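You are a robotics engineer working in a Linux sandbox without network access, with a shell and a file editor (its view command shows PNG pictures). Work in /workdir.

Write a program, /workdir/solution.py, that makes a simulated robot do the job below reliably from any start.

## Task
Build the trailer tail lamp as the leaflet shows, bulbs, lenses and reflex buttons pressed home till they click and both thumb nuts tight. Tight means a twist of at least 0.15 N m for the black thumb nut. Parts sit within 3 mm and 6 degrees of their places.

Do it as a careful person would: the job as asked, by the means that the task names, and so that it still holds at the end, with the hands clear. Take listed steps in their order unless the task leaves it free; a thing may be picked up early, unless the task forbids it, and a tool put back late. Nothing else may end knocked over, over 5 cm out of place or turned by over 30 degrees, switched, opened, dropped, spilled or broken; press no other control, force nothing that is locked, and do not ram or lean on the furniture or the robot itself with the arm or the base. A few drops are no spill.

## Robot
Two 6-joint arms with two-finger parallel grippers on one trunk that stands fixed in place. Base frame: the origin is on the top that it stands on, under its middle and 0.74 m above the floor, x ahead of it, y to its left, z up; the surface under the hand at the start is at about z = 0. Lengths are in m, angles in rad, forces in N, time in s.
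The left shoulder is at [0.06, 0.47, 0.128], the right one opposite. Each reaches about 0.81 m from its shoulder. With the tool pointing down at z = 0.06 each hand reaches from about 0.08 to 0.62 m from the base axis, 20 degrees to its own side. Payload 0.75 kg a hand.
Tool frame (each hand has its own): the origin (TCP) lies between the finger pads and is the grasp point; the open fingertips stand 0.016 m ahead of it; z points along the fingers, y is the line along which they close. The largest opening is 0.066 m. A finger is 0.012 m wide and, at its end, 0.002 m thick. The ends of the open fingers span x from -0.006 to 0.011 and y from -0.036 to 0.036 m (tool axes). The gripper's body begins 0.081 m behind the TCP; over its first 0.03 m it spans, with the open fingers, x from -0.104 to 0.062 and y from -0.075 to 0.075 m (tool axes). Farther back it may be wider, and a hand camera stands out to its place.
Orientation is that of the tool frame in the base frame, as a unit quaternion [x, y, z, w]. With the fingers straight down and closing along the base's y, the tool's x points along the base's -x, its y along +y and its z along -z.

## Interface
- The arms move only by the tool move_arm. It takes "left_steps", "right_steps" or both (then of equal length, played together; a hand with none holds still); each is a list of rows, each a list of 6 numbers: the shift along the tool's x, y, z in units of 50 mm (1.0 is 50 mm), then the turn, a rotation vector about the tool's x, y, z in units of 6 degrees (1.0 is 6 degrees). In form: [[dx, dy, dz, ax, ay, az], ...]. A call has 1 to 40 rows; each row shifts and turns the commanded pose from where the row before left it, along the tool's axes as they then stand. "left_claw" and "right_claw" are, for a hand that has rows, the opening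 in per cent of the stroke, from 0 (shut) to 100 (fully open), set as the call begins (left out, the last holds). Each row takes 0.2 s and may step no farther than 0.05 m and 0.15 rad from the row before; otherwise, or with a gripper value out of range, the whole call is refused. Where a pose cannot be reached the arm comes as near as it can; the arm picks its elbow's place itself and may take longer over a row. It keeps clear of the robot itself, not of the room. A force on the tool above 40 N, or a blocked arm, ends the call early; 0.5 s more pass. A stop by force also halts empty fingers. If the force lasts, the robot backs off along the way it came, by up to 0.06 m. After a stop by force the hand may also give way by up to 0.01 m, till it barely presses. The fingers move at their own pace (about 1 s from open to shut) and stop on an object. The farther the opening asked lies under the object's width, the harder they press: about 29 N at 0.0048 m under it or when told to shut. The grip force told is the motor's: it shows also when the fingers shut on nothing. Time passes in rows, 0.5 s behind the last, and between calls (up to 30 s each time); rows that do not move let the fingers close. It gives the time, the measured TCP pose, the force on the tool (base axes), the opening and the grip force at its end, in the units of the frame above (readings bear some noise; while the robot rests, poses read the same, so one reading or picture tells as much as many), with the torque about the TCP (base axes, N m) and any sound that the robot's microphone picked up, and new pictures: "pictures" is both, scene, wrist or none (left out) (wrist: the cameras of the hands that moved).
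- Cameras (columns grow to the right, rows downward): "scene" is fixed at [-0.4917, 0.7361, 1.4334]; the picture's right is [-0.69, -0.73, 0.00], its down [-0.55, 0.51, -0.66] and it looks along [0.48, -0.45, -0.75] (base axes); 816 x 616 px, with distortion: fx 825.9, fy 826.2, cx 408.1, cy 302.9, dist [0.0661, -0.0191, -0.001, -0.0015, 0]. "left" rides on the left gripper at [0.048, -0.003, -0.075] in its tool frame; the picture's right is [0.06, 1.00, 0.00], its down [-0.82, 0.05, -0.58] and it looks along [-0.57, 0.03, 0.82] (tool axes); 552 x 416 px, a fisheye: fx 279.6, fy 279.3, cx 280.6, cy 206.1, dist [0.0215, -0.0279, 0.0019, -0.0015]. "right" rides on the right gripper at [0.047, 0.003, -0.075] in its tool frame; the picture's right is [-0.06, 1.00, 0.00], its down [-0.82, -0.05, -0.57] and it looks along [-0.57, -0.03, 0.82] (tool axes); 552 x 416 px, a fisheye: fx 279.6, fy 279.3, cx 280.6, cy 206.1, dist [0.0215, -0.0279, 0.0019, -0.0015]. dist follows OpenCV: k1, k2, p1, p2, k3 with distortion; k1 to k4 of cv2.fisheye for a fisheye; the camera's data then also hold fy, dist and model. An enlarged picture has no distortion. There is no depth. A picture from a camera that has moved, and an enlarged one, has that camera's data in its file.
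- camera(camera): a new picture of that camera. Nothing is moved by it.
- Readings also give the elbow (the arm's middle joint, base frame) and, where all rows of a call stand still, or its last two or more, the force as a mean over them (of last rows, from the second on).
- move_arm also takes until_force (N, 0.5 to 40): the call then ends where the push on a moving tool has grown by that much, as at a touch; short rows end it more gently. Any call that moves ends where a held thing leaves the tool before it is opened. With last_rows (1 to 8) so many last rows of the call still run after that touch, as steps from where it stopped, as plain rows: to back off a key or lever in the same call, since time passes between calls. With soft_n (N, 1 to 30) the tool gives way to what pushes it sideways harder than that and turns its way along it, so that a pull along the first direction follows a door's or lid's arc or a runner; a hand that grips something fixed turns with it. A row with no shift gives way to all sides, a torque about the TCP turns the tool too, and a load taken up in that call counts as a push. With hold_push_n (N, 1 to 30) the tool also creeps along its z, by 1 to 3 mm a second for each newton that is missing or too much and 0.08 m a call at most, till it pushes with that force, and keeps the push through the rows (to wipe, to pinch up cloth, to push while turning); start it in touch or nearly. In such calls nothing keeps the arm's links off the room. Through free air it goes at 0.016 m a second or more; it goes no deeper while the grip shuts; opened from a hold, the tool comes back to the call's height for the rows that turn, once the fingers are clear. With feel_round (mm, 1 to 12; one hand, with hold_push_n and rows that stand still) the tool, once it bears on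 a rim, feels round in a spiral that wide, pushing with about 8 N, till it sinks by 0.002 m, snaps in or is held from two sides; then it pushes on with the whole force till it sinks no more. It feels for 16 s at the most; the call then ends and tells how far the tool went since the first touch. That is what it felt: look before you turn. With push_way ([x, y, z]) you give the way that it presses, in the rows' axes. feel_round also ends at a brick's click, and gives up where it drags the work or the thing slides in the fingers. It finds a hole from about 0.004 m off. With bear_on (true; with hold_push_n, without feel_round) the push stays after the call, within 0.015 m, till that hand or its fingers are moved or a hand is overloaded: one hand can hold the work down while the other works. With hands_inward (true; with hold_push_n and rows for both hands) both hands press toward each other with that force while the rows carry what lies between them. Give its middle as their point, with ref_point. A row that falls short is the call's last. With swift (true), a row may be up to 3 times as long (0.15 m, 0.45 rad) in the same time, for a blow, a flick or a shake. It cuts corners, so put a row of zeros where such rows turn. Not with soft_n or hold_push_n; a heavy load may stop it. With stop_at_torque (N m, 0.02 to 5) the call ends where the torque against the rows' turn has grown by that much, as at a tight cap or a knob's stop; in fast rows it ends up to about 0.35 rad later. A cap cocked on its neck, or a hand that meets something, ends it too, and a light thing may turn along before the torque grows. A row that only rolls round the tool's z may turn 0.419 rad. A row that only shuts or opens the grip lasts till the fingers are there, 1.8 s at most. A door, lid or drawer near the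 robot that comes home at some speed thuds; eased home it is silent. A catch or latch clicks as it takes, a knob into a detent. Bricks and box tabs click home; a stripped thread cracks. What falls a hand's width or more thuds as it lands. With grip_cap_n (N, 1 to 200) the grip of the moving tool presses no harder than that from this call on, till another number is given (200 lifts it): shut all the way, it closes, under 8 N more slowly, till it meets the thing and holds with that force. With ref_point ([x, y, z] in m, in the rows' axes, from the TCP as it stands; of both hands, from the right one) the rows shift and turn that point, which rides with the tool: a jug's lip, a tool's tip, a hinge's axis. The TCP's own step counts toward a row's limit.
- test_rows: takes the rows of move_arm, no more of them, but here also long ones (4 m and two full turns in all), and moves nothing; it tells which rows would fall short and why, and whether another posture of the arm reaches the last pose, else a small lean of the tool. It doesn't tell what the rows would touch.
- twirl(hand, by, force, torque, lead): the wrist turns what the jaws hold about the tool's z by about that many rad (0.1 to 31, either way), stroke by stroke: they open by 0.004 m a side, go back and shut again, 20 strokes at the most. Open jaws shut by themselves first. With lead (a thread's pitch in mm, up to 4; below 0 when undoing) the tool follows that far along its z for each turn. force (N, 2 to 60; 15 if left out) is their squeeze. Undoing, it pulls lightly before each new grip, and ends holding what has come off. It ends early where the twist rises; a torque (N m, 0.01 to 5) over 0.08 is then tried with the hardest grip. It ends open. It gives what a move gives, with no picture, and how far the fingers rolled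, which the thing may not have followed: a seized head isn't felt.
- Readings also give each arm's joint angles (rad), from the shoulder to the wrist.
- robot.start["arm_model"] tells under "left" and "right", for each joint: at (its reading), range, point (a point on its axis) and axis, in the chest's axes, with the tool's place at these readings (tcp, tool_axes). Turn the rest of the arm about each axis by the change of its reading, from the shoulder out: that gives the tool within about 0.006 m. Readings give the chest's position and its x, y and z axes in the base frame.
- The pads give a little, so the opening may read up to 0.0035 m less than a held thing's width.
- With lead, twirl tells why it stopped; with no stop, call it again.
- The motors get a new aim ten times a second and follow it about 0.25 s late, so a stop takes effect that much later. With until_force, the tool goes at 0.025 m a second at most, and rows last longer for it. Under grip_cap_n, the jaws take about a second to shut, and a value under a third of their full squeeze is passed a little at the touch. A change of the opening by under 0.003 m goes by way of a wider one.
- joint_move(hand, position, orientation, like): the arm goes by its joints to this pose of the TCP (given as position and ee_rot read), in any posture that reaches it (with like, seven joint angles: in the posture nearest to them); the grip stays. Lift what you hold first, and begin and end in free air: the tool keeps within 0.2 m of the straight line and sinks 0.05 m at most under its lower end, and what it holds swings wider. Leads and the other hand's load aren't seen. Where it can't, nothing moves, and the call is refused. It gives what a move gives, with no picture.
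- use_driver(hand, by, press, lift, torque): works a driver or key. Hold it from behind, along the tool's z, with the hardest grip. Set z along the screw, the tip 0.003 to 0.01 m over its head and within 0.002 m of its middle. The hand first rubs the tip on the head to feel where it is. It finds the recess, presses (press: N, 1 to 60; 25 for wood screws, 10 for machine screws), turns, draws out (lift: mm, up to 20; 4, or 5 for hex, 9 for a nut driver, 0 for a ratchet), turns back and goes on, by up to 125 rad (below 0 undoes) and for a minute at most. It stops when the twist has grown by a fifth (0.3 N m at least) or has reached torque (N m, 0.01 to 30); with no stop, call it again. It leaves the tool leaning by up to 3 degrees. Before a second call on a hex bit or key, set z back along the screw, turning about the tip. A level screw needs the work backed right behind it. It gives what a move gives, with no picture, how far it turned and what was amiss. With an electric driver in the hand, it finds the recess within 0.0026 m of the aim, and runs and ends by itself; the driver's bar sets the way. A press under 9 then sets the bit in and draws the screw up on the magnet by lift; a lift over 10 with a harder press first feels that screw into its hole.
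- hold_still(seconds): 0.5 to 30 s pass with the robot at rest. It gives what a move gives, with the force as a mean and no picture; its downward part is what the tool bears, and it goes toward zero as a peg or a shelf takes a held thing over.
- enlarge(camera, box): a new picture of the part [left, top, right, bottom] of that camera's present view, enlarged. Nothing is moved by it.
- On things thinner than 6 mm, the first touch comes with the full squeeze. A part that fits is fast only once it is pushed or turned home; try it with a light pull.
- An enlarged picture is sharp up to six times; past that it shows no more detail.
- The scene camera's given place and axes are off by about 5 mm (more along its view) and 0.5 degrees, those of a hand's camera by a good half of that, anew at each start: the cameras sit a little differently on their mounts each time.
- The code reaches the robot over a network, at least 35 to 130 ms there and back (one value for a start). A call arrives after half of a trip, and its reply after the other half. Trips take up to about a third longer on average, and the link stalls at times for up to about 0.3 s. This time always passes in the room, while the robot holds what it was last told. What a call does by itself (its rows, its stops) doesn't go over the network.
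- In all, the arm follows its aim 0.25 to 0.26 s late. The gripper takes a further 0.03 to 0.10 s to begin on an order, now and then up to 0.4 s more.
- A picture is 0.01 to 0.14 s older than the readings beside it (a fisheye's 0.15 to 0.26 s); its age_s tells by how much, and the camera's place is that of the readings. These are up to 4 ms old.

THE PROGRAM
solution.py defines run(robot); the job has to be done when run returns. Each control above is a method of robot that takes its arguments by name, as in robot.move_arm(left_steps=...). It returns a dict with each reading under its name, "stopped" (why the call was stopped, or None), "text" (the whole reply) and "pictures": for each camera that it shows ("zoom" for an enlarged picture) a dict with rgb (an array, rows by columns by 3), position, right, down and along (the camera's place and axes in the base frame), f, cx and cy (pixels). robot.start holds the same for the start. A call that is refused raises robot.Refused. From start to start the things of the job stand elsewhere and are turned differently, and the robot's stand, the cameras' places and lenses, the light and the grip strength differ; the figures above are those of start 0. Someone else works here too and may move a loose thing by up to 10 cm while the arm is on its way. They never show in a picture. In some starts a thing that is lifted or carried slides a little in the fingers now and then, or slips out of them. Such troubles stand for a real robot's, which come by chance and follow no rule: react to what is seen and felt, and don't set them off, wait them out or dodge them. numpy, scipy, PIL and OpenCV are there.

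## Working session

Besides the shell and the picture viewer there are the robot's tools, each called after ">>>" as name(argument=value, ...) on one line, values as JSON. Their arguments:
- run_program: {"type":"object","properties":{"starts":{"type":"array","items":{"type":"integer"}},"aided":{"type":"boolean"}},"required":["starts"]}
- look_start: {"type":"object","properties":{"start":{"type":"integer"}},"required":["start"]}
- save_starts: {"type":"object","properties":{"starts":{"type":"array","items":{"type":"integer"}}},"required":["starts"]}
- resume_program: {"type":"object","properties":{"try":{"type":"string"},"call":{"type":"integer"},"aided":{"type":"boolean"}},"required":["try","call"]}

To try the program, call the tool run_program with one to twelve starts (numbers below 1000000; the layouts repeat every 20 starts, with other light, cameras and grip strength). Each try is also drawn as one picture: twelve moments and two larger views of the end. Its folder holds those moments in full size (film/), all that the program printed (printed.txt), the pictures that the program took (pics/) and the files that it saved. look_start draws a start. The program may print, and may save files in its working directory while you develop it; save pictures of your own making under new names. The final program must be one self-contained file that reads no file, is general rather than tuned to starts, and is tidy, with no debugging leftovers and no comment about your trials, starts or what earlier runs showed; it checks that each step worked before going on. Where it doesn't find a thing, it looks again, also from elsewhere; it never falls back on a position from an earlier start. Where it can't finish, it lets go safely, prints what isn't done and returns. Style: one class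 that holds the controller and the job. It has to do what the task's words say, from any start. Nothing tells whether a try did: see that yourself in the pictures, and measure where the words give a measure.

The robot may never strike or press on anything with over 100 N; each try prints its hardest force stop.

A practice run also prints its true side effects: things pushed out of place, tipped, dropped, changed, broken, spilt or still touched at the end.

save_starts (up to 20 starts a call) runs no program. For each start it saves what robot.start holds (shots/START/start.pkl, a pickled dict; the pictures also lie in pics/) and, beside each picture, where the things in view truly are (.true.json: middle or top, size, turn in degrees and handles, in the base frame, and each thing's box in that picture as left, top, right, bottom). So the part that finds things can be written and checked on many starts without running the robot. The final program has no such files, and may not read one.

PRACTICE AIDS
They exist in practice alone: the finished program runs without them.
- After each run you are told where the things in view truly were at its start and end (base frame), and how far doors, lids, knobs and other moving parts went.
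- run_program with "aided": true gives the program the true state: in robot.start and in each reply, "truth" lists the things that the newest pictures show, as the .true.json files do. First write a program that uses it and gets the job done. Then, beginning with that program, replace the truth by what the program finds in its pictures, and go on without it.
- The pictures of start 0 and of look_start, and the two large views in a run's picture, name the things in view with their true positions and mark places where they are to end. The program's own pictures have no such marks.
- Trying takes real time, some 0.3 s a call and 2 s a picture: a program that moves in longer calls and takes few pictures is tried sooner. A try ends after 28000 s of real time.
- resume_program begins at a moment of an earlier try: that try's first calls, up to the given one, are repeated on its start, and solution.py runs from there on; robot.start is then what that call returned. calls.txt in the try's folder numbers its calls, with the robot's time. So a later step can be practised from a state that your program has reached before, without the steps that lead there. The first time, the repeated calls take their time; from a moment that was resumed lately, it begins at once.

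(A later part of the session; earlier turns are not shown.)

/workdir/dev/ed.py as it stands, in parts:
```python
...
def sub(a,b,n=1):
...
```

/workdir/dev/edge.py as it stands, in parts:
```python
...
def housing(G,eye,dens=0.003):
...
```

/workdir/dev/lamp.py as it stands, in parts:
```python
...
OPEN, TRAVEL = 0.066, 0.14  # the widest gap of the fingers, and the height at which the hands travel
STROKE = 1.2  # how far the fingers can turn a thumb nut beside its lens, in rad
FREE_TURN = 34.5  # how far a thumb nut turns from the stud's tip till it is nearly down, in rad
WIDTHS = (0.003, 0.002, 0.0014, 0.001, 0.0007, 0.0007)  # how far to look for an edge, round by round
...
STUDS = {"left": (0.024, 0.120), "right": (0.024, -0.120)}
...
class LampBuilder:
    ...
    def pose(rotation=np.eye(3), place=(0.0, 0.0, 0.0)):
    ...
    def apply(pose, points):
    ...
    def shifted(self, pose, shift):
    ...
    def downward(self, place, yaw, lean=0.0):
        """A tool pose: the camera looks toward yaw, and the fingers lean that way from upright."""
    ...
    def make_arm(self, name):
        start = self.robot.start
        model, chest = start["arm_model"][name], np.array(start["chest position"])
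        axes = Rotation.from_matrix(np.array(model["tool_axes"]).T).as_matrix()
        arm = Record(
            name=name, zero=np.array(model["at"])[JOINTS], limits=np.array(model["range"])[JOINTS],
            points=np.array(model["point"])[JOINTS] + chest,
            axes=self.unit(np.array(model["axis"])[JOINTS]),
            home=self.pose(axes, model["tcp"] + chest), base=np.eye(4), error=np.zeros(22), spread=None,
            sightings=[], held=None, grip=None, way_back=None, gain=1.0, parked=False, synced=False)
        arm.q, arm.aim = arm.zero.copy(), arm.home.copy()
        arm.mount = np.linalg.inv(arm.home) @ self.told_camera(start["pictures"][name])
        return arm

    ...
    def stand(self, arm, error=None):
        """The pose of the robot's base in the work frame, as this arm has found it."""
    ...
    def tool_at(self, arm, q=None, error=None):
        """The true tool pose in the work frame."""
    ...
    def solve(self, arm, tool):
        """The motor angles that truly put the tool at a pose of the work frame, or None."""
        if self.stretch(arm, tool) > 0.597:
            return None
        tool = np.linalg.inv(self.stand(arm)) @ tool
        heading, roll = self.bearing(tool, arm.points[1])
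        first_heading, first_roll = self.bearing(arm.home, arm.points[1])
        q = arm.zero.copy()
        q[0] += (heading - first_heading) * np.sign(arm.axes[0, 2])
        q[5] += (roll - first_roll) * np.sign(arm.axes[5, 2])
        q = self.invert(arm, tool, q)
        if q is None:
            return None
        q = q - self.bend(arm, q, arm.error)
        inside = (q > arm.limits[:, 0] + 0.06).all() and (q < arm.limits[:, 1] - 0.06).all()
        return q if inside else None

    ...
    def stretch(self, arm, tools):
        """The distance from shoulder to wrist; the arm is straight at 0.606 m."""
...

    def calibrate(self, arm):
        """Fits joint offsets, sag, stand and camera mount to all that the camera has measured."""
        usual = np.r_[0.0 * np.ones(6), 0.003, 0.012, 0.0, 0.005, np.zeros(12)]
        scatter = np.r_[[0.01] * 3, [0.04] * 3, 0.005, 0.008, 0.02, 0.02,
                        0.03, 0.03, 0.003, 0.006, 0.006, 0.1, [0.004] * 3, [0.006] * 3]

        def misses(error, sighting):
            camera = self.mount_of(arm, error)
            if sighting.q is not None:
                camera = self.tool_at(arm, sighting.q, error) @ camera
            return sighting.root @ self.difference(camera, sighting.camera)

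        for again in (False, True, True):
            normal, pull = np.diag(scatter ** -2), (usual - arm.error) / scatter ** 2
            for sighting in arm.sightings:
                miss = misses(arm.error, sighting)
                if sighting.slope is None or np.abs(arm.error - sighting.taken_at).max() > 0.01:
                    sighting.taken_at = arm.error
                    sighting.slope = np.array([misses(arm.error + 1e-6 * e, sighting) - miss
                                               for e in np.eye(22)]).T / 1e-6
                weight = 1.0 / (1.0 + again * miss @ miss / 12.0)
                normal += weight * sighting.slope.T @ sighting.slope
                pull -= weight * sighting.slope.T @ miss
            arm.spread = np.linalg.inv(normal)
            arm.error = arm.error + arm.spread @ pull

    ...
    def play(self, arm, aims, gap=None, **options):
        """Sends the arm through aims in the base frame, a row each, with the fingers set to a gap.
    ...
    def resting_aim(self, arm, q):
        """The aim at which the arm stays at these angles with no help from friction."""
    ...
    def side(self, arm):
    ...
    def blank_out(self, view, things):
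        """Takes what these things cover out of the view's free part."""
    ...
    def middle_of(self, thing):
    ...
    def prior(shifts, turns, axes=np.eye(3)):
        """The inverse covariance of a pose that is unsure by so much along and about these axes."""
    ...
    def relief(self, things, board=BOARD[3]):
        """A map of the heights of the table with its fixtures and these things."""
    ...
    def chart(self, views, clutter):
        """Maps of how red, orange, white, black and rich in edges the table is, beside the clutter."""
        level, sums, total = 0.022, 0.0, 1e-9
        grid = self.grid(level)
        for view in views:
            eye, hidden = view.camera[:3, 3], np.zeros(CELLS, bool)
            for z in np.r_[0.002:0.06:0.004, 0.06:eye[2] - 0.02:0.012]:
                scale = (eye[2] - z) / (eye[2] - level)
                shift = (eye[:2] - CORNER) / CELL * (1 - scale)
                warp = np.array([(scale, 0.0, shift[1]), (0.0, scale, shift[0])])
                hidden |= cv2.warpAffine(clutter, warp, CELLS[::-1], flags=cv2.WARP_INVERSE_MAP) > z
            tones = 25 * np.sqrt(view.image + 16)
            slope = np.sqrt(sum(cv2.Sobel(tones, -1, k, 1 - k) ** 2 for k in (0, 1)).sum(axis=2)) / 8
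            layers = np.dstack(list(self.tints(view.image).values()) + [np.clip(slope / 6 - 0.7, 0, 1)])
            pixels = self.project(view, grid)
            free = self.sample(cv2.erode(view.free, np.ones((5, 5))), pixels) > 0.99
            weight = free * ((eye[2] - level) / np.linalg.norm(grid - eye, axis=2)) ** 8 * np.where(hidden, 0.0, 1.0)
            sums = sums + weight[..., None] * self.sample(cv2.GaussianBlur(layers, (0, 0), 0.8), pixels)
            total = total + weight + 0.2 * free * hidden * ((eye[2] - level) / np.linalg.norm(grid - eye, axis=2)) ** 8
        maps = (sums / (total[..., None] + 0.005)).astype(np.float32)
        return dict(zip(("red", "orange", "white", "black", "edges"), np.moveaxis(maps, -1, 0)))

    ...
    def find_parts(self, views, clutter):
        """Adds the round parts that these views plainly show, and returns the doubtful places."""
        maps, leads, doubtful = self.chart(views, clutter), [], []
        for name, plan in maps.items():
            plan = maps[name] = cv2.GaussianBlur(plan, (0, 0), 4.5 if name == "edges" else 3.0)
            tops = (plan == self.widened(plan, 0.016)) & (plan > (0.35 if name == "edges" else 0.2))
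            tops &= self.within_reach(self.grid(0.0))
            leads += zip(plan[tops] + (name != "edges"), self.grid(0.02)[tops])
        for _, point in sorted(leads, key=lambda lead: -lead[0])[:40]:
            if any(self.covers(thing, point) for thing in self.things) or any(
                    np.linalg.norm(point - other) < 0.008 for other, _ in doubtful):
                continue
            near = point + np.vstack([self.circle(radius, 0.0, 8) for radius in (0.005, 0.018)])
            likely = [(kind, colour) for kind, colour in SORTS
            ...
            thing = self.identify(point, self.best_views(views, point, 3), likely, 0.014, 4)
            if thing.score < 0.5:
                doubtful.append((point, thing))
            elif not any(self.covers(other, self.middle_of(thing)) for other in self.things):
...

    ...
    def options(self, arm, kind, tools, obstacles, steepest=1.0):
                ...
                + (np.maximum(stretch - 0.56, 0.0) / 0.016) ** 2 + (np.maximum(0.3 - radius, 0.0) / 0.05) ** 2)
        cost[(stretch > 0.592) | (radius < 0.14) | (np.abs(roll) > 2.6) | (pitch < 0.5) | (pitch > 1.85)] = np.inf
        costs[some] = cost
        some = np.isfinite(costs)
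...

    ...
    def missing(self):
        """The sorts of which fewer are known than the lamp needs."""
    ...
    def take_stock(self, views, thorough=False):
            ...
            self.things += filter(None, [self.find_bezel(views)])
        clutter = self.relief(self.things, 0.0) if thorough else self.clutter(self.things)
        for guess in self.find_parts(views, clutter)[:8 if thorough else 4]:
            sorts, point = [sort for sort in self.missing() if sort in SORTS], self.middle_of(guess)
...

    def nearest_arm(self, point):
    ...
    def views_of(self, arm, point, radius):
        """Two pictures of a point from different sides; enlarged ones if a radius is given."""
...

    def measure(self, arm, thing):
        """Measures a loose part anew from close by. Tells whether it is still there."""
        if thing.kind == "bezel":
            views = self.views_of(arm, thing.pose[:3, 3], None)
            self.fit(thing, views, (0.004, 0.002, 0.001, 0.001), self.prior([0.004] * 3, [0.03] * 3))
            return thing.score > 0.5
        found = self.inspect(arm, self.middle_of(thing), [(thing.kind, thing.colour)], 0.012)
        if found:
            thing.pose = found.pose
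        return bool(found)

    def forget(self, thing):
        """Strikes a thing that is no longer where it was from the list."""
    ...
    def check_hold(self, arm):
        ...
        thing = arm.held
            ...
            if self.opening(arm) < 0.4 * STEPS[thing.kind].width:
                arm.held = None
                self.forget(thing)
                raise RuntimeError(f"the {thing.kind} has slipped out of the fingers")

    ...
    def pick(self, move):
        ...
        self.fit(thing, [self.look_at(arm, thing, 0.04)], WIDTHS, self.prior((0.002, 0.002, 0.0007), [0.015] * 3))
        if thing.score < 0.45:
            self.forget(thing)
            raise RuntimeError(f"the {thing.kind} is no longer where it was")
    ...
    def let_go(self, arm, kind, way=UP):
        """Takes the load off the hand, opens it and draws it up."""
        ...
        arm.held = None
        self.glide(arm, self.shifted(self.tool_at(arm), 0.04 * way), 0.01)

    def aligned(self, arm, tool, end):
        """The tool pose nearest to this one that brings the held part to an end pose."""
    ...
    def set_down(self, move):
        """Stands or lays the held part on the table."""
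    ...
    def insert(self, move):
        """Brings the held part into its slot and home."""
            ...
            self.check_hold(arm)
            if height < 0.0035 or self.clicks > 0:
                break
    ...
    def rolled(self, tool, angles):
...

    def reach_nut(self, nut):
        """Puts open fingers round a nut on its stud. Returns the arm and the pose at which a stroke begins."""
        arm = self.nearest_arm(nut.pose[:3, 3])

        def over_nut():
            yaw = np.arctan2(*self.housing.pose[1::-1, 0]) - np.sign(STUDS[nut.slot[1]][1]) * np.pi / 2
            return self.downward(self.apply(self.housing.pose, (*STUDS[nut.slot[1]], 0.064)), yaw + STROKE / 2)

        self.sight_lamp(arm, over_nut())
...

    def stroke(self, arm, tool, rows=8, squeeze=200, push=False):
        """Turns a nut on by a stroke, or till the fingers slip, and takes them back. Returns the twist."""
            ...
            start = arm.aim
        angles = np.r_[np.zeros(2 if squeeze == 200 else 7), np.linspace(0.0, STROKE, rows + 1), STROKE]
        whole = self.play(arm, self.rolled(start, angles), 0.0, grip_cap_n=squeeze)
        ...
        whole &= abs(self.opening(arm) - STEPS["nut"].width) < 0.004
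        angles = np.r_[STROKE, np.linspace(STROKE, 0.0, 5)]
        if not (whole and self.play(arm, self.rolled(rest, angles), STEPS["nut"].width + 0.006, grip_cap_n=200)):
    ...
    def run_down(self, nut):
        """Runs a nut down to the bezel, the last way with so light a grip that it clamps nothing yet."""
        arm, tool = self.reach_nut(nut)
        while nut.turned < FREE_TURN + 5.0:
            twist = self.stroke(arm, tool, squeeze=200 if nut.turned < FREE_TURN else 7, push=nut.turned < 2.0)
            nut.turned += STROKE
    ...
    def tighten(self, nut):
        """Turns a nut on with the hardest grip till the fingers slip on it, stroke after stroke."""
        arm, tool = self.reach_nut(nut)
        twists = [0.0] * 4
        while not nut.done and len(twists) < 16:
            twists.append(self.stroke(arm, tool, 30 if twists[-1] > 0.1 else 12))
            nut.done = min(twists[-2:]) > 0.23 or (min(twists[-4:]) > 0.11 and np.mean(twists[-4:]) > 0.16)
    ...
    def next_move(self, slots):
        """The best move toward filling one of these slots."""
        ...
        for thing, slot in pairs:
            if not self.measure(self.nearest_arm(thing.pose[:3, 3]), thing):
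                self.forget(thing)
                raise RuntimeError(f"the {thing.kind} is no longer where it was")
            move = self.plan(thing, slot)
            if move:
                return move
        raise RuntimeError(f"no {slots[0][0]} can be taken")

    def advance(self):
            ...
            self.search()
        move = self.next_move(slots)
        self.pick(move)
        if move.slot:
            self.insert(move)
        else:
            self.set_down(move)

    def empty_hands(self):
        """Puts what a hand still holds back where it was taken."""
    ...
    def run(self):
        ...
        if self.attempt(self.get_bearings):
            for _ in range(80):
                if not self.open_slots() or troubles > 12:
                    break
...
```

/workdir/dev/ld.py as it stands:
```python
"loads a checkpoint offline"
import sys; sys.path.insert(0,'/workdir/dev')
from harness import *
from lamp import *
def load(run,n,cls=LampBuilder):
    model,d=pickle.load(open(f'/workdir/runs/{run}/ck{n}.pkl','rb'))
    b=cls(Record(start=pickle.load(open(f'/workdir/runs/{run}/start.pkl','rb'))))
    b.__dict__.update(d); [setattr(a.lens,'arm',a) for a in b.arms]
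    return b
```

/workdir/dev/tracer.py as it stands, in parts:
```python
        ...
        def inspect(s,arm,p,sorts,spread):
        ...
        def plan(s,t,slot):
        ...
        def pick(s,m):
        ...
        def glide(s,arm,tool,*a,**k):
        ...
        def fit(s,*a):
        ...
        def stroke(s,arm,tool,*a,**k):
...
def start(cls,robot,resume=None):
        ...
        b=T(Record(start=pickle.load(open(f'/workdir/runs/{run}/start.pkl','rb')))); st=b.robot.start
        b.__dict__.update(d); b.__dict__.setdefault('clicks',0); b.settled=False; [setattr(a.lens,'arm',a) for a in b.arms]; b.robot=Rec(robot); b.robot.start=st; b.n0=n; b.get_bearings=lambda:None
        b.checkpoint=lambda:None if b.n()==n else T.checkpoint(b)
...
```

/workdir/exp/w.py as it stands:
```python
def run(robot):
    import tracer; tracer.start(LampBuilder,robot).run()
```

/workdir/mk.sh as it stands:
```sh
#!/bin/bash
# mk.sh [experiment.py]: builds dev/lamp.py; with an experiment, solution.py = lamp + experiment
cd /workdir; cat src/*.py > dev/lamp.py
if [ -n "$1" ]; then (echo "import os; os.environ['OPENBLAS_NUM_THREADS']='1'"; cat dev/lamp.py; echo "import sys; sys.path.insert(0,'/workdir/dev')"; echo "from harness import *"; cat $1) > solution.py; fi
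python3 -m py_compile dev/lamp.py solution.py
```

```bash
cd /workdir; cat dev/ed.py; PYTHONPATH=dev python3 - <<'EOF'
from ed import sub
# sync after every letting go
sub('''        arm.held = None
        self.glide(arm, self.shifted(self.tool_at(arm), 0.04 * way), 0.01)
''','''        self.glide(arm, self.shifted(self.tool_at(arm), 0.04 * way), 0.01)
        arm.held, arm.synced = None, False
''')
sub("if thing.score < 0.45:\n            self.forget","if thing.edges < 0.45:\n            self.forget")
sub("if height < 0.0035 or self.clicks > 0:","if height < np.clip(0.45 * entry, 0.0035, 0.006) or self.clicks > 0:")
# trunk
sub('''        if self.stretch(arm, tool) > 0.597:
            return None
''','''        if self.stretch(arm, tool) > 0.597 or self.crosses_trunk(arm, tool):
            return None
''')
sub('''    def calibrate(self, arm):
''','''    def crosses_trunk(self, arm, tools):
        """Whether the arm would have to reach through the robot's trunk for these tool poses."""
        wrists = self.apply(np.linalg.inv(self.stand(arm)), tools[..., :3, 3] - 0.2 * tools[..., :3, 2])
        return (wrists[..., 0] < 0.075) & (wrists[..., 1] * self.side(arm) < 0.085)

    def calibrate(self, arm):
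''')
sub('''        cost[(stretch > 0.592) | (radius < 0.14) | (np.abs(roll) > 2.6) | (pitch < 0.5) | (pitch > 1.85)] = np.inf
''','''        for tool in arm.mishaps:
            cost += 5.0 * (np.abs(tools[some] - tool)[:, :3] < (0.4, 0.4, 0.4, 0.03)).all(axis=(1, 2))
        cost[(stretch > 0.592) | (radius < 0.14) | self.crosses_trunk(arm, tools[some])] = np.inf
        cost[(np.abs(roll) > 2.6) | (pitch < 0.5) | (pitch > 1.85)] = np.inf
''')
sub("sightings=[], held=None, grip=None, way_back=None, gain=1.0, parked=False, synced=False)","sightings=[], mishaps=[], held=None, grip=None, way_back=None, gain=1.0, parked=False, synced=False)")
sub('''        move = self.next_move(slots)
        self.pick(move)
        if move.slot:
            self.insert(move)
        else:
            self.set_down(move)
''','''        move = self.next_move(slots)
        for action, tool in ((self.pick, move.pick), (self.insert if move.slot else self.set_down, move.put)):
            try:
                action(move)
            except RuntimeError:
                move.arm.mishaps.append(tool)
                raise
''')
# phantoms
sub('''        clutter = self.relief(self.things, 0.0) if thorough else self.clutter(self.things)
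''','''        for view in views:
            self.blank_out(view, [thing for thing in self.things if thing.slot])
        clutter = self.relief(self.things, 0.0) if thorough else self.clutter(self.things)
''')
sub('''            if thing.score < 0.5:
                doubtful''','''            if thing.score < (0.5 if (thing.kind, thing.colour) in self.missing() else 0.68):
                doubtful''')
sub('''            if not self.measure(self.nearest_arm(thing.pose[:3, 3]), thing):
                self.forget(thing)
                raise RuntimeError(f"the {thing.kind} is no longer where it was")
            move = self.plan(thing, slot)
            if move:
                return move
        raise''','''            if not self.measure(thing):
                raise RuntimeError(f"the {thing.kind} is no longer where it was")
            move = self.plan(thing, slot)
            if move:
                return move
        for thing in [thing for thing in self.things if not thing.slot and thing.score < 0.7]:
            self.measure(thing)
        raise''')
sub('''    def measure(self, arm, thing):
        """Measures a loose part anew from close by. Tells whether it is still there."""
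        if thing.kind == "bezel":
            views = self.views_of(arm, thing.pose[:3, 3], None)
            self.fit(thing, views, (0.004, 0.002, 0.001, 0.001), self.prior([0.004] * 3, [0.03] * 3))
            return thing.score > 0.5
        found = self.inspect(arm, self.middle_of(thing), [(thing.kind, thing.colour)], 0.012)
        if found:
            thing.pose = found.pose
        return bool(found)
''','''    def measure(self, thing):
        """Measures a loose part anew from close by, or forgets it. Tells whether it is still there."""
        arm = self.nearest_arm(thing.pose[:3, 3])
        if thing.kind == "bezel":
            views = self.views_of(arm, thing.pose[:3, 3], None)
            self.fit(thing, views, (0.004, 0.002, 0.001, 0.001), self.prior([0.004] * 3, [0.03] * 3))
            found = thing if thing.score > 0.5 else None
        else:
            found = self.inspect(arm, self.middle_of(thing), [(thing.kind, thing.colour)], 0.012)
        if found:
            thing.pose, thing.score = found.pose, found.score
        else:
            self.forget(thing)
        return bool(found)
''')
# nuts
sub('''STROKE = 1.2  # how far the fingers can turn a thumb nut beside its lens, in rad
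''','''STROKE = 1.2  # how far the fingers can turn a thumb nut beside its lens, in rad
''')
sub('''    def reach_nut(self, nut):
        """Puts open fingers round a nut on its stud. Returns the arm and the pose at which a stroke begins."""
        arm = self.nearest_arm(nut.pose[:3, 3])

        def over_nut():
            yaw = np.arctan2(*self.housing.pose[1::-1, 0]) - np.sign(STUDS[nut.slot[1]][1]) * np.pi / 2
            return self.downward(self.apply(self.housing.pose, (*STUDS[nut.slot[1]], 0.064)), yaw + STROKE / 2)
''','''    def reach_nut(self, nut, angle, depth=0.0):
        """Puts open fingers round a nut on its stud, which then lies so far along the tool's x.

        Returns the arm and the pose at which a stroke of this angle begins.
        """
        arm, (x, y) = self.nearest_arm(nut.pose[:3, 3]), STUDS[nut.slot[1]]

        def over_nut():
            yaw = angle / 2 - np.sign(y) * np.pi / 2
            return self.housing.pose @ self.downward((x, y - np.sign(y) * depth, 0.064), yaw)
''')
sub('''    def stroke(self, arm, tool, rows=8, squeeze=200, push=False):''','''    def stroke(self, arm, tool, angle, rows, squeeze=200, push=False):''')
sub('''np.linspace(0.0, STROKE, rows + 1), STROKE]''','''np.linspace(0.0, angle, rows + 1), angle]''')
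sub('''angles = np.r_[STROKE, np.linspace(STROKE, 0.0, 5)]''','''angles = np.r_[angle, np.linspace(angle, 0.0, 5)]''')
sub('''        arm, tool = self.reach_nut(nut)
        while nut.turned < FREE_TURN + 5.0:
            twist = self.stroke(arm, tool, squeeze=200 if nut.turned < FREE_TURN else 7, push=nut.turned < 2.0)''','''        arm, tool = self.reach_nut(nut, STROKE)
        while nut.turned < FREE_TURN + 5.0:
            twist = self.stroke(arm, tool, STROKE, 8, 200 if nut.turned < FREE_TURN else 7, nut.turned < 2.0)''')
sub('''        """Turns a nut on with the hardest grip till the fingers slip on it, stroke after stroke."""
        arm, tool = self.reach_nut(nut)
        twists = [0.0] * 4
        while not nut.done and len(twists) < 16:
            twists.append(self.stroke(arm, tool, 30 if twists[-1] > 0.1 else 12))''','''        """Turns a nut on between the middles of the pads, with the hardest grip, till they slip on it."""
        arm, tool = self.reach_nut(nut, STROKE / 2, 0.0028)
        twists = [0.0] * 4
        while not nut.done and len(twists) < 24:
            twists.append(self.stroke(arm, tool, STROKE / 2, 15 if twists[-1] > 0.1 else 7))''')
sub("troubles > 12","troubles > 20")
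sub("for _ in range(80):","for _ in range(100):")
EOF
sed -i "s/b.__dict__.setdefault('clicks',0);/[a.__dict__.setdefault('mishaps',[]) for a in b.arms];/" dev/tracer.py
sed -i "s/\[setattr(a.lens,'arm',a) for a in b.arms\]/[(setattr(a.lens,'arm',a),a.__dict__.setdefault('mishaps',[])) for a in b.arms]/" dev/ld.py
cat > exp/r.py <<'EOF'
def run(robot):
    import tracer; tracer.start(LampBuilder,robot,('032_start45',676)).run()
EOF
./mk.sh exp/r.py
```

```text
import glob
def sub(a,b,n=1):
    fs=[f for f in sorted(glob.glob('/workdir/src/*.py')) if a in open(f).read()]
    assert len(fs)==1 or (n==0 and fs),(fs,a)
    for f in fs:
        s=open(f).read(); assert n==0 or s.count(a)==1,(f,a,s.count(a)); open(f,'w').write(s.replace(a,b))
```

>>> resume_program(try="032_start45", call=676, aided=true)

```text
start 45: the program ran to its end; ended at 1208 s after 116 calls; force stops 0; side effects: none; picture: runs/034_start45/film.png
truly, at the start (base frame, m): silver reflector bowl middle [0.346, 0.296, 0.019], turned -8.0 degrees; silver reflector bowl middle [0.151, 0.272, 0.019], turned -150.0 degrees; silver reflector bowl middle [0.43, 0.196, 0.019], turned -5.0 degrees; lamp bezel middle [0.175, 0.015, 0.023], turned -90.0 degrees; orange bulb middle [0.277, 0.253, 0.028], turned -73.0 degrees; amber lens middle [0.19, -0.215, 0.031], turned -177.0 degrees; red bulb middle [0.145, 0.212, 0.028], turned -95.0 degrees; red lens middle [0.264, -0.23, 0.031], turned 76.0 degrees; white bulb middle [0.365, 0.41, 0.028], turned -23.0 degrees; frosted white lens middle [0.234, -0.319, 0.031], turned -175.0 degrees; black thumb nut middle [0.098, -0.078, 0.009], turned 38.0 degrees; red reflex button middle [0.255, 0.371, 0.019], turned -26.0 degrees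; black thumb nut middle [0.427, -0.102, 0.017], turned -179.0 degrees; red reflex button middle [0.423, 0.424, 0.01], turned -79.0 degrees; tail lamp housing middle [0.3, 0.015, 0.032], turned -90.0 degrees; tail lamp job board middle [0.275, 0.015, 0.011], turned -90.0 degrees
truly, at the end (base frame, m): lamp bezel middle [0.324, 0.015, 0.039], turned -90.0 degrees; amber lens middle [0.324, 0.087, 0.055], turned 106.0 degrees; red lens middle [0.324, 0.015, 0.055], turned 94.0 degrees; frosted white lens middle [0.324, -0.057, 0.055], turned -159.0 degrees; black thumb nut middle [0.324, 0.136, 0.049], turned -98.0 degrees; red reflex button middle [0.26, 0.131, 0.028], turned -26.0 degrees; black thumb nut middle [0.324, -0.106, 0.049], turned 140.0 degrees; red reflex button middle [0.26, -0.101, 0.028], turned -179.0 degrees
The lamp is built.
```

```bash
cd /workdir; cut -c1-200 runs/034_start45/trace.txt; grep -n "_torque\|grasp_force" -m3 /dev/null; cd dev; cat n4.py | head -30
```

```text
676 == advance ('nut', 'left') t=1027 real 0
679   lamp [-0.1 -0.2 -0.1] yaw -0.09 0.86 from [-51.5 -29.3] calls 3
684   lower 35:(-0.2 -0.2 35.6 F3) 20:(-0.2 -0.0 19.1 F4) 8:(0.7 -0.1 7.3 F3) 0:(0.5 -0.9 -0.1 F3)
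685   HEARD snap
686   stroke (0.6, 7)  T 0.18 [-0.5 0.0 -0.4] 2 -91/41 158/41
688   stroke (0.6, 15)  T 0.15 [0.1 -0.6 0.2] 2 -95/41 158/41
690   stroke (0.6, 15)  T 0.16 [0.1 -1.1 0.6] 2 -96/41 158/41
692   stroke (0.6, 15)  T 0.19 [-0.2 -0.2 0.6] 2 -98/41 158/41
700   lamp [0.1 -0.0 -0.1] yaw -0.05 0.88 from [-4.4 10.5] calls 5
705   lower 35:(-0.5 -1.3 35.1 F4) 20:(-0.5 -1.6 20.6 F4) 8:(-1.2 -0.8 9.0 F3) 0:(-0.2 -0.2 0.4 F3)
707   stroke (0.6, 7)  T 0.17 [-0.0 -1.2 0.3] 2 -98/41 144/41
709   stroke (0.6, 15)  T 0.21 [0.8 -0.8 1.6] 2 -98/41 142/41
711   stroke (0.6, 15)  T 0.22 [1.1 -0.0 2.0] 2 -98/41 141/41
713   stroke (0.6, 15)  T 0.19 [0.1 0.2 1.9] 2 -98/41 140/41
716 == advance ('button', 'left') t=1108 real 127
724   inspect left [-45.1 356.4 18.8] -> button/red [-44.4 356.3 19.3] t0 0.96 
724   plan button/red left left 2.2 lean 10 roll -2 str 0.271 -> SEAT lean 10 roll 28 str 0.438
727   lower 47:(1.8 -2.1 48.3 F4) 37:(1.3 -0.5 38.6 F4)
729   last look [-0.2 0.2 -0.3] 0.98
732   lower 22:(1.4 -1.5 22.9 F3) 9:(1.4 -1.9 10.3 F4) 0:(1.3 -1.7 0.7 F4)
734   picked, opening 0.0325
737   lamp [-0.4 -0.4 -0.0] yaw -0.01 0.80 from [44.7 -23.1] calls 3
738   grip [3.7 0.0 11.6] moved [-0.3 0.0 0.4] [-0.0 0.0 0.0] 0.91 0.91 0.91 0.91
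743   lower 32:(0.2 -0.3 31.4 F4) 19:(1.1 -1.0 19.4 F3) 10:(1.4 -1.5 9.7 F3) -2:(1.6 -1.8 6.8 F22)
747   lamp [-0.4 -0.1 0.1] yaw -0.09 0.79 from [38.8 -23.6] calls 3
748   grip [3.3 0.0 11.9] moved [-0.1 0.3 0.1] [0.0 -0.2 0.0] 0.86 0.84 0.85 0.87
753   HEARD snap
753   lower 32:(0.6 0.4 31.3 F3) 19:(0.6 0.0 18.3 F3) 10:(1.1 -0.5 8.6 F3) -2:(0.5 -0.1 -0.0 F10)
758   seat button/red True 0.98 [0.6 -0.1 0.4] t1 | 0.97 [0.5 -0.1 0.5] t1 | 0.97 [0.6 -0.0 0.6] t1
758 == advance ('button', 'right') t=1160 real 185
766   inspect left [123.8 410.0 8.8] -> button/red [123.4 409.4 11.4] t9 0.93 
766   plan button/red right left 4.3 lean 13 roll 38 str 0.326 -> SEAT lean 15 roll 1 str 0.561
769   lower 47:(-3.2 6.3 46.9 F4) 37:(-1.9 5.2 37.6 F4)
771   last look [-0.0 0.1 -0.2] 0.96
774   lower 22:(-1.5 3.1 22.1 F4) 9:(-0.5 0.6 9.5 F4) 0:(0.9 -0.3 2.1 F4)
776   picked, opening 0.0325
779   lamp [-0.5 -0.1 0.1] yaw 0.42 0.74 from [-0.2 5.8] calls 3
780   grip [2.6 0.0 12.4] moved [0.3 -0.2 1.6] [-0.1 -3.9 0.0] 0.81 0.81 0.81 0.79
785   HEARD snap
785   lower 32:(0.6 -1.2 38.4 F1) 19:(0.3 -0.2 15.7 F3) 10:(0.4 -0.6 11.5 F4) -2:(-0.0 -0.7 -0.7 F13)
790   seat button/red True 0.97 [0.4 0.6 1.0] t0 | 0.97 [0.4 0.6 1.0] t0 | 0.28 [1.1 -1.4 11.2] t2
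from harness import *
R=Replay(sys.argv[1]); a,z=int(sys.argv[2]),int(sys.argv[3]); names=sys.argv[4].split(','); hand=sys.argv[5]
try:
  while 1:
    n,k,r=R.next(); i=len(R.calls)
    if isinstance(r,str) or i<a or hand+'_position' not in r: continue
    if i>z: break
    L=r.get('truth') or []; L=L['things'] if isinstance(L,dict) else L
    s=' '.join('%s%s y%.0f t%d'%(t['name'].split()[-1][:3],[round(1000*c) for c in t['centre']],t['yaw'],t['tilt']) for t in L if any(x in t['name'] for x in names))
    q=r.get(hand+'_joint angles',[0]*7)
    print(i,n[:4],len(k.get(hand+'_steps',[])),'c%s'%(k.get(hand+'_claw') and round(k.get(hand+'_claw'))),'q6 %.2f'%q[6],np.array(r[hand+'_position'])*1000,'F',np.array(r[hand+'_wrist_force']),'T',r[hand+'_torque'][2],'o%.1f g%.0f'%(r[hand+'_opening']*1000,r[hand+'_grasp_force']),s,r.get('heard') or '',r.get('stopped') or '')
except Done: pass
```

```bash
cd /workdir; cat > exp/n.py <<'EOF'
def run(robot):
    import tracer; b=tracer.start(LampBuilder,robot,('032_start45',676))
    for a in b.arms: a.synced=False
    nuts=[t for t in b.things if t.kind=='nut']
    def yaw():
        L=b.reply.get('truth') or []; L=L['things'] if isinstance(L,dict) else L
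        return [{k:v for k,v in t.items() if k not in('box','size','name')} for t in L if 'nut' in t['name']]
    for nut in nuts:
        arm,tool=b.reach_nut(nut,0.9,0.002)
        print(nut.slot,yaw())
        for k,gap in enumerate((0.0316,0.0,0.0,0.0)):
            b.glide(arm,tool); start=b.resting_aim(arm,b.solve(arm,tool))
            b.play(arm,[start]*4,gap)
            print('stroke',k)
            for a in np.arange(1,16 if k else 6)*0.06:
                b.play(arm,b.rolled(start,[a]))
                r=b.reply; print('  %.2f q6 %.3f T %.2f F %s o %.1f g %.1f'%(a,r[arm.name+'_joint angles'][6],r[arm.name+'_torque'][2],r[arm.name+'_wrist_force'],r[arm.name+'_opening']*1000,r[arm.name+'_grasp_force']),b.tr('nut'),r.get('heard') or '')
            b.play(arm,b.rolled(start,[a,a,a*.75,a/2,a/4,0]),0.0316)
        b.let_go(arm,'nut')
EOF
./mk.sh exp/n.py
```

```text
(no output)
```

>>> resume_program(try="032_start45", call=676, aided=true)

```text
start 45: the program ran to its end; ended at 1174 s after 152 calls; force stops 0; side effects: none; picture: runs/035_start45/film.png
truly, at the start (base frame, m): silver reflector bowl middle [0.346, 0.296, 0.019], turned -8.0 degrees; silver reflector bowl middle [0.151, 0.272, 0.019], turned -150.0 degrees; silver reflector bowl middle [0.43, 0.196, 0.019], turned -5.0 degrees; lamp bezel middle [0.175, 0.015, 0.023], turned -90.0 degrees; orange bulb middle [0.277, 0.253, 0.028], turned -73.0 degrees; amber lens middle [0.19, -0.215, 0.031], turned -177.0 degrees; red bulb middle [0.145, 0.212, 0.028], turned -95.0 degrees; red lens middle [0.264, -0.23, 0.031], turned 76.0 degrees; white bulb middle [0.365, 0.41, 0.028], turned -23.0 degrees; frosted white lens middle [0.234, -0.319, 0.031], turned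 -175.0 degrees; black thumb nut middle [0.098, -0.078, 0.009], turned 38.0 degrees; red reflex button middle [0.255, 0.371, 0.019], turned -26.0 degrees; black thumb nut middle [0.427, -0.102, 0.017], turned -179.0 degrees; red reflex button middle [0.423, 0.424, 0.01], turned -79.0 degrees; tail lamp housing middle [0.3, 0.015, 0.032], turned -90.0 degrees; tail lamp job board middle [0.275, 0.015, 0.011], turned -90.0 degrees
truly, at the end (base frame, m): lamp bezel middle [0.324, 0.015, 0.039], turned -90.0 degrees; amber lens middle [0.324, 0.087, 0.055], turned 106.0 degrees; red lens middle [0.324, 0.015, 0.055], turned 94.0 degrees; frosted white lens middle [0.324, -0.057, 0.055], turned -159.0 degrees; black thumb nut middle [0.324, 0.136, 0.049], turned -101.0 degrees; red reflex button middle [0.255, 0.371, 0.019], turned -26.0 degrees; black thumb nut middle [0.324, -0.106, 0.049], turned 137.0 degrees; red reflex button middle [0.423, 0.424, 0.01], turned -79.0 degrees; tail lamp housing middle [0.3, 0.015, 0.032], turned -90.0 degrees; tail lamp job board middle [0.275, 0.015, 0.011], turned -90.0 degrees; tail lamp leaflet middle [0.565, 0.015, 0.133], turned -90.0 degrees
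13 F [0.1, 0.2, 0.0] o 24.1 g 23.1 -101/41 144/41 
  0.78 q6 -0.297 T 0.23 F [3.6, 3.6, 2.3] o 23.8 g 22.9 -101/41 144/41 
  0.84 q6 -0.243 T 0.23 F [-0.6, -3.1, -0.7] o 23.8 g 23.0 -101/41 144/41 
  0.90 q6 -0.176 T 0.22 F [-1.8, -3.9, -0.6] o 23.8 g 23.0 -101/41 143/41 
stroke 2
  0.06 q6 -1.005 T 0.18 F [-2.6, -5.8, -0.3] o 24.1 g 22.8 -101/41 143/41 
  0.12 q6 -0.956 T 0.17 F [-3.9, -6.1, -1.1] o 24.1 g 23.3 -101/41 143/41 
  0.18 q6 -0.885 T 0.14 F [-3.1, -5.1, -0.7] o 24.1 g 23.4 -101/41 143/41 
  0.24 q6 -0.836 T 0.23 F [-2.5, -5.1, 0.5] o 23.8 g 22.9 -101/41 143/41 
  0.30 q6 -0.775 T 0.18 F [0.1, -0.6, 0.2] o 23.8 g 23.2 -101/41 142/41 
  0.36 q6 -0.717 T 0.25 F [0.4, -2.2, 0.0] o 23.8 g 23.0 -101/41 142/41 
  0.42 q6 -0.648 T 0.19 F [-1.7, -4.6, 0.8] o 23.8 g 22.7 -101/41 142/41 
  0.48 q6 -0.597 T 0.27 F [1.2, 0.8, 1.0] o 24.1 g 22.4 -101/41 142/41 
  0.54 q6 -0.536 T 0.24 F [0.5, -0.7, 0.5] o 24.1 g 22.9 -101/41 141/41 
  0.60 q6 -0.478 T 0.28 F [-0.5, -1.4, -0.3] o 24.1 g 23.1 -101/41 141/41 
  0.66 q6 -0.412 T 0.23 F [0.8, -1.0, 0.7] o 23.8 g 22.8 -101/41 141/41 
  0.72 q6 -0.353 T 0.19 F [1.1, -1.0, -0.3] o 24.1 g 22.7 -101/41 141/41 
  0.78 q6 -0.290 T 0.18 F [2.8, 1.7, 0.2] o 24.1 g 23.1 -101/41 140/41 
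  0.84 q6 -0.239 T 0.21 F [0.8, -0.6, -0.2] o 23.8 g 23.0 -101/41 140/41 
  0.90 q6 -0.176 T 0.26 F [3.3, 2.9, 0.7] o 23.8 g 22.7 -101/41 140/41 
stroke 3
  0.06 q6 -1.011 T 0.24 F [-0.7, -1.5, -0.1] o 24.1 g 23.4 -101/41 140/41 
  0.12 q6 -0.951 T 0.18 F [0.2, -1.9, -0.9] o 24.1 g 23.2 -101/41 139/41 
  0.18 q6 -0.887 T 0.17 F [-0.8, -0.5, 0.6] o 24.1 g 23.6 -101/41 139/41 
  0.24 q6 -0.833 T 0.20 F [1.1, -0.1, -0.2] o 24.1 g 22.5 -101/41 139/41 
  0.30 q6 -0.770 T 0.18 F [0.1, -0.5, 0.1] o 23.8 g 22.9 -101/41 139/41 
  0.36 q6 -0.710 T 0.19 F [0.1, -0.7, 0.3] o 23.8 g 23.1 -101/41 139/41 
  0.42 q6 -0.654 T 0.22 F [0.5, -1.2, -0.8] o 23.8 g 23.1 -101/41 138/41 
  0.48 q6 -0.597 T 0.22 F [-0.5, -0.3, 0.1] o 23.8 g 23.0 -101/41 138/41 
  0.54 q6 -0.534 T 0.20 F [1.2, -0.9, 0.0] o 24.1 g 22.7 -101/41 138/41 
  0.60 q6 -0.475 T 0.23 F [0.1, -1.6, -0.4] o 24.1 g 22.9 -101/41 138/41 
  0.66 q6 -0.415 T 0.28 F [0.1, -0.2, 0.3] o 24.1 g 23.2 -101/41 137/41 
  0.72 q6 -0.354 T 0.18 F [0.4, -0.9, 0.2] o 24.1 g 23.3 -101/41 137/41 
  0.78 q6 -0.288 T 0.17 F [0.8, -0.1, -0.9] o 24.1 g 22.6 -101/41 137/41 
  0.84 q6 -0.230 T 0.17 F [1.7, 1.6, -0.3] o 24.1 g 23.5 -101/41 137/41 
  0.90 q6 -0.178 T 0.22 F [-0.4, -0.7, 0.2] o 23.8 g 23.2 -101/41 137/41
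```

```bash
cd /workdir; cut -c1-400 runs/035_start45/printed.txt | head -85
```

```text
('nut', 'left') [{'centre': [0.324, 0.136, 0.049], 'yaw': -60.0, 'tilt': 0, 'foot_top_z': [0.041, 0.057]}, {'centre': [0.324, -0.106, 0.049], 'yaw': 158.0, 'tilt': 0, 'foot_top_z': [0.041, 0.057]}]
stroke 0
  0.06 q6 -0.262 T 0.01 F [1.1, -3.1, 0.4] o 31.5 g 0.1 -60/41 158/41 
  0.12 q6 -0.319 T -0.03 F [0.3, -0.8, -1.2] o 31.5 g 0.1 -60/41 158/41 
  0.18 q6 -0.377 T 0.01 F [1.5, -2.4, 0.0] o 31.5 g 0.0 -60/41 158/41 
  0.24 q6 -0.443 T 0.01 F [1.2, -2.3, -0.4] o 31.5 g 0.1 -60/41 158/41 
  0.30 q6 -0.503 T 0.06 F [1.0, -3.1, 1.1] o 31.5 g 0.1 -60/41 158/41 
stroke 1
  0.06 q6 -0.253 T 0.09 F [-0.3, -1.2, 0.0] o 24.1 g 23.2 -63/41 158/41 
  0.12 q6 -0.311 T 0.09 F [0.4, -2.1, 0.0] o 24.1 g 22.7 -66/41 158/41 
  0.18 q6 -0.368 T 0.11 F [0.8, -1.4, -1.2] o 24.1 g 22.7 -69/41 158/41 
  0.24 q6 -0.433 T 0.15 F [0.4, -0.8, 0.1] o 24.1 g 23.0 -72/41 158/41 
  0.30 q6 -0.487 T 0.13 F [0.0, -0.5, -0.9] o 24.1 g 22.8 -75/41 158/41 
  0.36 q6 -0.546 T 0.14 F [-0.2, -1.7, 0.1] o 24.1 g 23.2 -78/41 158/41 snap
  0.42 q6 -0.606 T 0.14 F [1.1, -1.5, 0.6] o 24.1 g 23.1 -81/41 158/41 
  0.48 q6 -0.663 T 0.17 F [-2.7, 2.2, 0.2] o 23.8 g 22.9 -83/41 158/41 
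  0.54 q6 -0.728 T 0.16 F [-2.7, 1.1, -0.3] o 23.8 g 23.1 -85/41 158/41 
  0.60 q6 -0.785 T 0.22 F [-1.2, -0.1, 1.1] o 23.8 g 22.7 -87/41 158/41 
  0.66 q6 -0.840 T 0.24 F [-1.8, 1.7, -0.2] o 23.8 g 23.2 -89/41 158/41 
  0.72 q6 -0.901 T 0.23 F [-2.8, 1.4, 0.8] o 23.8 g 22.7 -91/41 158/41 
  0.78 q6 -0.958 T 0.23 F [-2.5, 1.5, 0.0] o 23.8 g 23.2 -92/41 158/41 
  0.84 q6 -1.019 T 0.28 F [-3.2, 1.7, -0.2] o 23.8 g 22.7 -94/41 158/41 
  0.90 q6 -1.077 T 0.25 F [-3.1, 2.1, -0.3] o 24.1 g 23.3 -94/41 158/41 
stroke 2
  0.06 q6 -0.248 T 0.13 F [1.4, -0.4, -0.3] o 24.1 g 22.9 -94/41 158/41 
  0.12 q6 -0.304 T 0.16 F [0.5, -0.9, 0.3] o 24.1 g 23.2 -94/41 158/41 
  0.18 q6 -0.365 T 0.17 F [0.9, -0.5, -1.2] o 24.1 g 23.1 -94/41 158/41 
  0.24 q6 -0.426 T 0.23 F [0.5, -1.6, 0.5] o 23.8 g 22.9 -95/41 158/41 
  0.30 q6 -0.483 T 0.23 F [-1.8, 1.1, -0.5] o 23.8 g 23.4 -95/41 158/41 
  0.36 q6 -0.539 T 0.27 F [0.0, -1.9, 0.0] o 23.8 g 23.1 -95/41 158/41 
  0.42 q6 -0.600 T 0.29 F [-0.2, -1.4, -0.1] o 23.8 g 22.6 -96/41 158/41 
  0.48 q6 -0.656 T 0.30 F [-0.8, 0.5, 0.4] o 24.1 g 23.1 -96/41 158/41 
  0.54 q6 -0.724 T 0.23 F [1.5, -2.3, 0.9] o 24.1 g 22.8 -96/41 158/41 
  0.60 q6 -0.777 T 0.22 F [-0.8, -1.0, -0.4] o 24.1 g 23.1 -97/41 158/41 
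  0.66 q6 -0.841 T 0.24 F [0.0, -1.8, 0.3] o 24.1 g 22.6 -97/41 158/41 
  0.72 q6 -0.902 T 0.19 F [-0.2, -1.4, -0.4] o 24.1 g 23.1 -97/41 158/41 
  0.78 q6 -0.962 T 0.23 F [-2.6, 2.1, -0.5] o 23.8 g 23.1 -97/41 158/41 
  0.84 q6 -1.016 T 0.24 F [-2.5, 0.2, -0.6] o 23.8 g 23.0 -97/41 158/41 
  0.90 q6 -1.077 T 0.27 F [-3.7, 2.2, -0.3] o 23.8 g 23.2 -98/41 158/41 
stroke 3
  0.06 q6 -0.244 T 0.17 F [2.5, -3.3, 1.3] o 24.1 g 23.3 -98/41 158/41 
  0.12 q6 -0.307 T 0.17 F [-0.5, 2.8, 0.2] o 24.1 g 23.1 -98/41 158/41 
  0.18 q6 -0.367 T 0.17 F [0.6, -2.6, 2.2] o 24.1 g 23.0 -98/41 158/41 
  0.24 q6 -0.424 T 0.18 F [-0.9, 0.4, -0.5] o 24.1 g 22.9 -99/41 158/41 
  0.30 q6 -0.489 T 0.22 F [0.6, -2.6, 0.2] o 23.8 g 23.6 -99/41 158/41 
  0.36 q6 -0.538 T 0.25 F [0.1, -1.9, -0.4] o 23.8 g 22.9 -99/41 158/41 
  0.42 q6 -0.597 T 0.25 F [0.0, 0.0, 1.6] o 23.8 g 23.3 -99/41 158/41 
  0.48 q6 -0.658 T 0.24 F [-0.6, -1.4, -0.4] o 23.8 g 23.4 -99/41 158/41 
  0.54 q6 -0.724 T 0.24 F [-0.4, 2.4, 0.2] o 24.1 g 23.4 -100/41 158/41 
  0.60 q6 -0.780 T 0.21 F [1.9, -2.3, -0.3] o 24.1 g 23.3 -100/41 158/41 
  0.66 q6 -0.841 T 0.25 F [-3.0, 2.3, 0.1] o 24.1 g 23.0 -100/41 158/41 
  0.72 q6 -0.908 T 0.20 F [-2.7, 0.8, -0.8] o 24.1 g 22.9 -100/41 158/41 
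  0.78 q6 -0.963 T 0.20 F [-2.4, 0.7, -0.3] o 24.1 g 23.4 -100/41 158/41 
  0.84 q6 -1.019 T 0.22 F [-3.2, 0.8, -0.2] o 23.8 g 23.0 -101/41 158/41 
  0.90 q6 -1.077 T 0.19 F [-3.1, -1.3, 0.1] o 23.8 g 23.3 -101/41 158/41 
('nut', 'right') [{'centre': [0.324, 0.136, 0.049], 'yaw': -101.0, 'tilt': 0, 'foot_top_z': [0.041, 0.057]}, {'centre': [0.324, -0.106, 0.049], 'yaw': 158.0, 'tilt': 0, 'foot_top_z': [0.041, 0.057]}]
stroke 0
  0.06 q6 -0.997 T -0.02 F [1.9, 3.0, 1.6] o 31.8 g 0.1 -101/41 158/41 
  0.12 q6 -0.939 T 0.03 F [2.5, 5.0, 1.2] o 31.8 g 0.2 -101/41 158/41 
  0.18 q6 -0.881 T 0.02 F [2.4, 2.3, 0.4] o 31.8 g 0.0 -101/41 158/41 
  0.24 q6 -0.817 T 0.00 F [2.6, 4.3, 0.3] o 31.8 g 0.1 -101/41 158/41 
  0.30 q6 -0.761 T -0.01 F [2.7, 1.6, 0.6] o 31.8 g 0.1 -101/41 158/41 
stroke 1
  0.06 q6 -1.014 T 0.17 F [0.8, 0.4, 0.2] o 23.8 g 23.4 -101/41 156/41 
  0.12 q6 -0.953 T 0.19 F [0.1, -0.3, 0.1] o 23.8 g 23.2 -101/41 153/41 
  0.18 q6 -0.892 T 0.22 F [0.7, -0.5, -0.2] o 23.8 g 22.7 -101/41 151/41 
  0.24 q6 -0.831 T 0.20 F [0.8, 0.1, 0.5] o 23.8 g 23.1 -101/41 150/41 
  0.30 q6 -0.771 T 0.24 F [2.5, 3.0, 2.2] o 23.8 g 23.2 -101/41 149/41 
  0.36 q6 -0.712 T 0.22 F [3.8, 4.5, 4.5] o 24.1 g 23.3 -101/41 148/41 
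  0.42 q6 -0.653 T 0.23 F [4.4, 6.6, 4.7] o 24.1 g 23.2 -101/41 147/41 
  0.48 q6 -0.597 T 0.26 F [1.3, 3.0, 0.1] o 24.1 g 23.0 -101/41 146/41 
  0.54 q6 -0.536 T 0.22 F [2.3, 2.8, 3.5] o 24.1 g 23.3 -101/41 145/41 
  0.60 q6 -0.471 T 0.18 F [0.8, -0.4, 0.9] o 23.8 g 23.2 -101/41 145/41 
  0.66 q6 -0.415 T 0.21 F [2.8, 3.7, 1.6] o 24.1 g 22.7 -101/41 144/41 
  0.72 q6 -0.349 T 0.13 F [0.1, 0.2, 0.0] o 24.1 g 23.1 -101/41 144/41 
  0.78 q6 -0.297 T 0.23 F [3.6, 3.6, 2.3] o 23.8 g 22.9 -101/41 144/41 
  0.84 q6 -0.243 T 0.23 F [-0.6, -3.1, -0.7] o 23.8 g 23.0 -101/41 144/41 
  0.90 q6 -0.176 T 0.22 F [-1.8, -3.9, -0.6] o 23.8 g 23.0 -101/41 143/41 
stroke 2
  0.06 q6 -1.005 T 0.18 F [-2.6, -5.8, -0.3] o 24.1 g 22.8 -101/41 143/41 
  0.12 q6 -0.956 T 0.17 F [-3.9, -6.1, -1.1] o 24.1 g 23.3 -101/41 143/41 
  0.18 q6 -0.885 T 0.14 F [-3.1, -5.1, -0.7] o 24.1 g 23.4 -101/41 143/41 
  0.24 q6 -0.836 T 0.23 F [-2.5, -5.1, 0.5] o 23.8 g 22.9 -101/41 143/41 
  0.30 q6 -0.775 T 0.18 F [0.1, -0.6, 0.2] o 23.8 g 23.2 -101/41 142/41 
  0.36 q6 -0.717 T 0.25 F [0.4, -2.2, 0.0] o 23.8 g 23.0 -101/41 142/41 
```

```bash
cd /workdir; PYTHONPATH=dev python3 - <<'EOF'
from ed import sub
sub('''        arm, tool = self.reach_nut(nut, STROKE / 2, 0.0028)
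        twists = [0.0] * 4
        while not nut.done and len(twists) < 24:
            twists.append(self.stroke(arm, tool, STROKE / 2, 15 if twists[-1] > 0.1 else 7))
            nut.done = min(twists[-2:]) > 0.23 or (min(twists[-4:]) > 0.11 and np.mean(twists[-4:]) > 0.16)
''','''        arm, tool = self.reach_nut(nut, SHORT_STROKE, 0.0025)
        twists = [0.0] * 4
        while not nut.done and len(twists) < 24:
            twists.append(self.stroke(arm, tool, SHORT_STROKE, 18 if twists[-1] > 0.1 else 9))
            nut.done = min(twists[-4:]) > 0.1 and np.mean(twists[-4:]) > TIGHT + 0.025
''')
sub('''STROKE = 1.2  # how far the fingers can turn a thumb nut beside its lens, in rad
''','''STROKE, SHORT_STROKE = 1.2, 0.75  # how far the fingers turn a loose thumb nut and a snug one, in rad
TIGHT = 0.15  # the least twist of a tight thumb nut, in N m
''')
sub("            if twist > 0.15:","            if twist > TIGHT:")
EOF
./mk.sh exp/w.py
```

```text
(no output)
```

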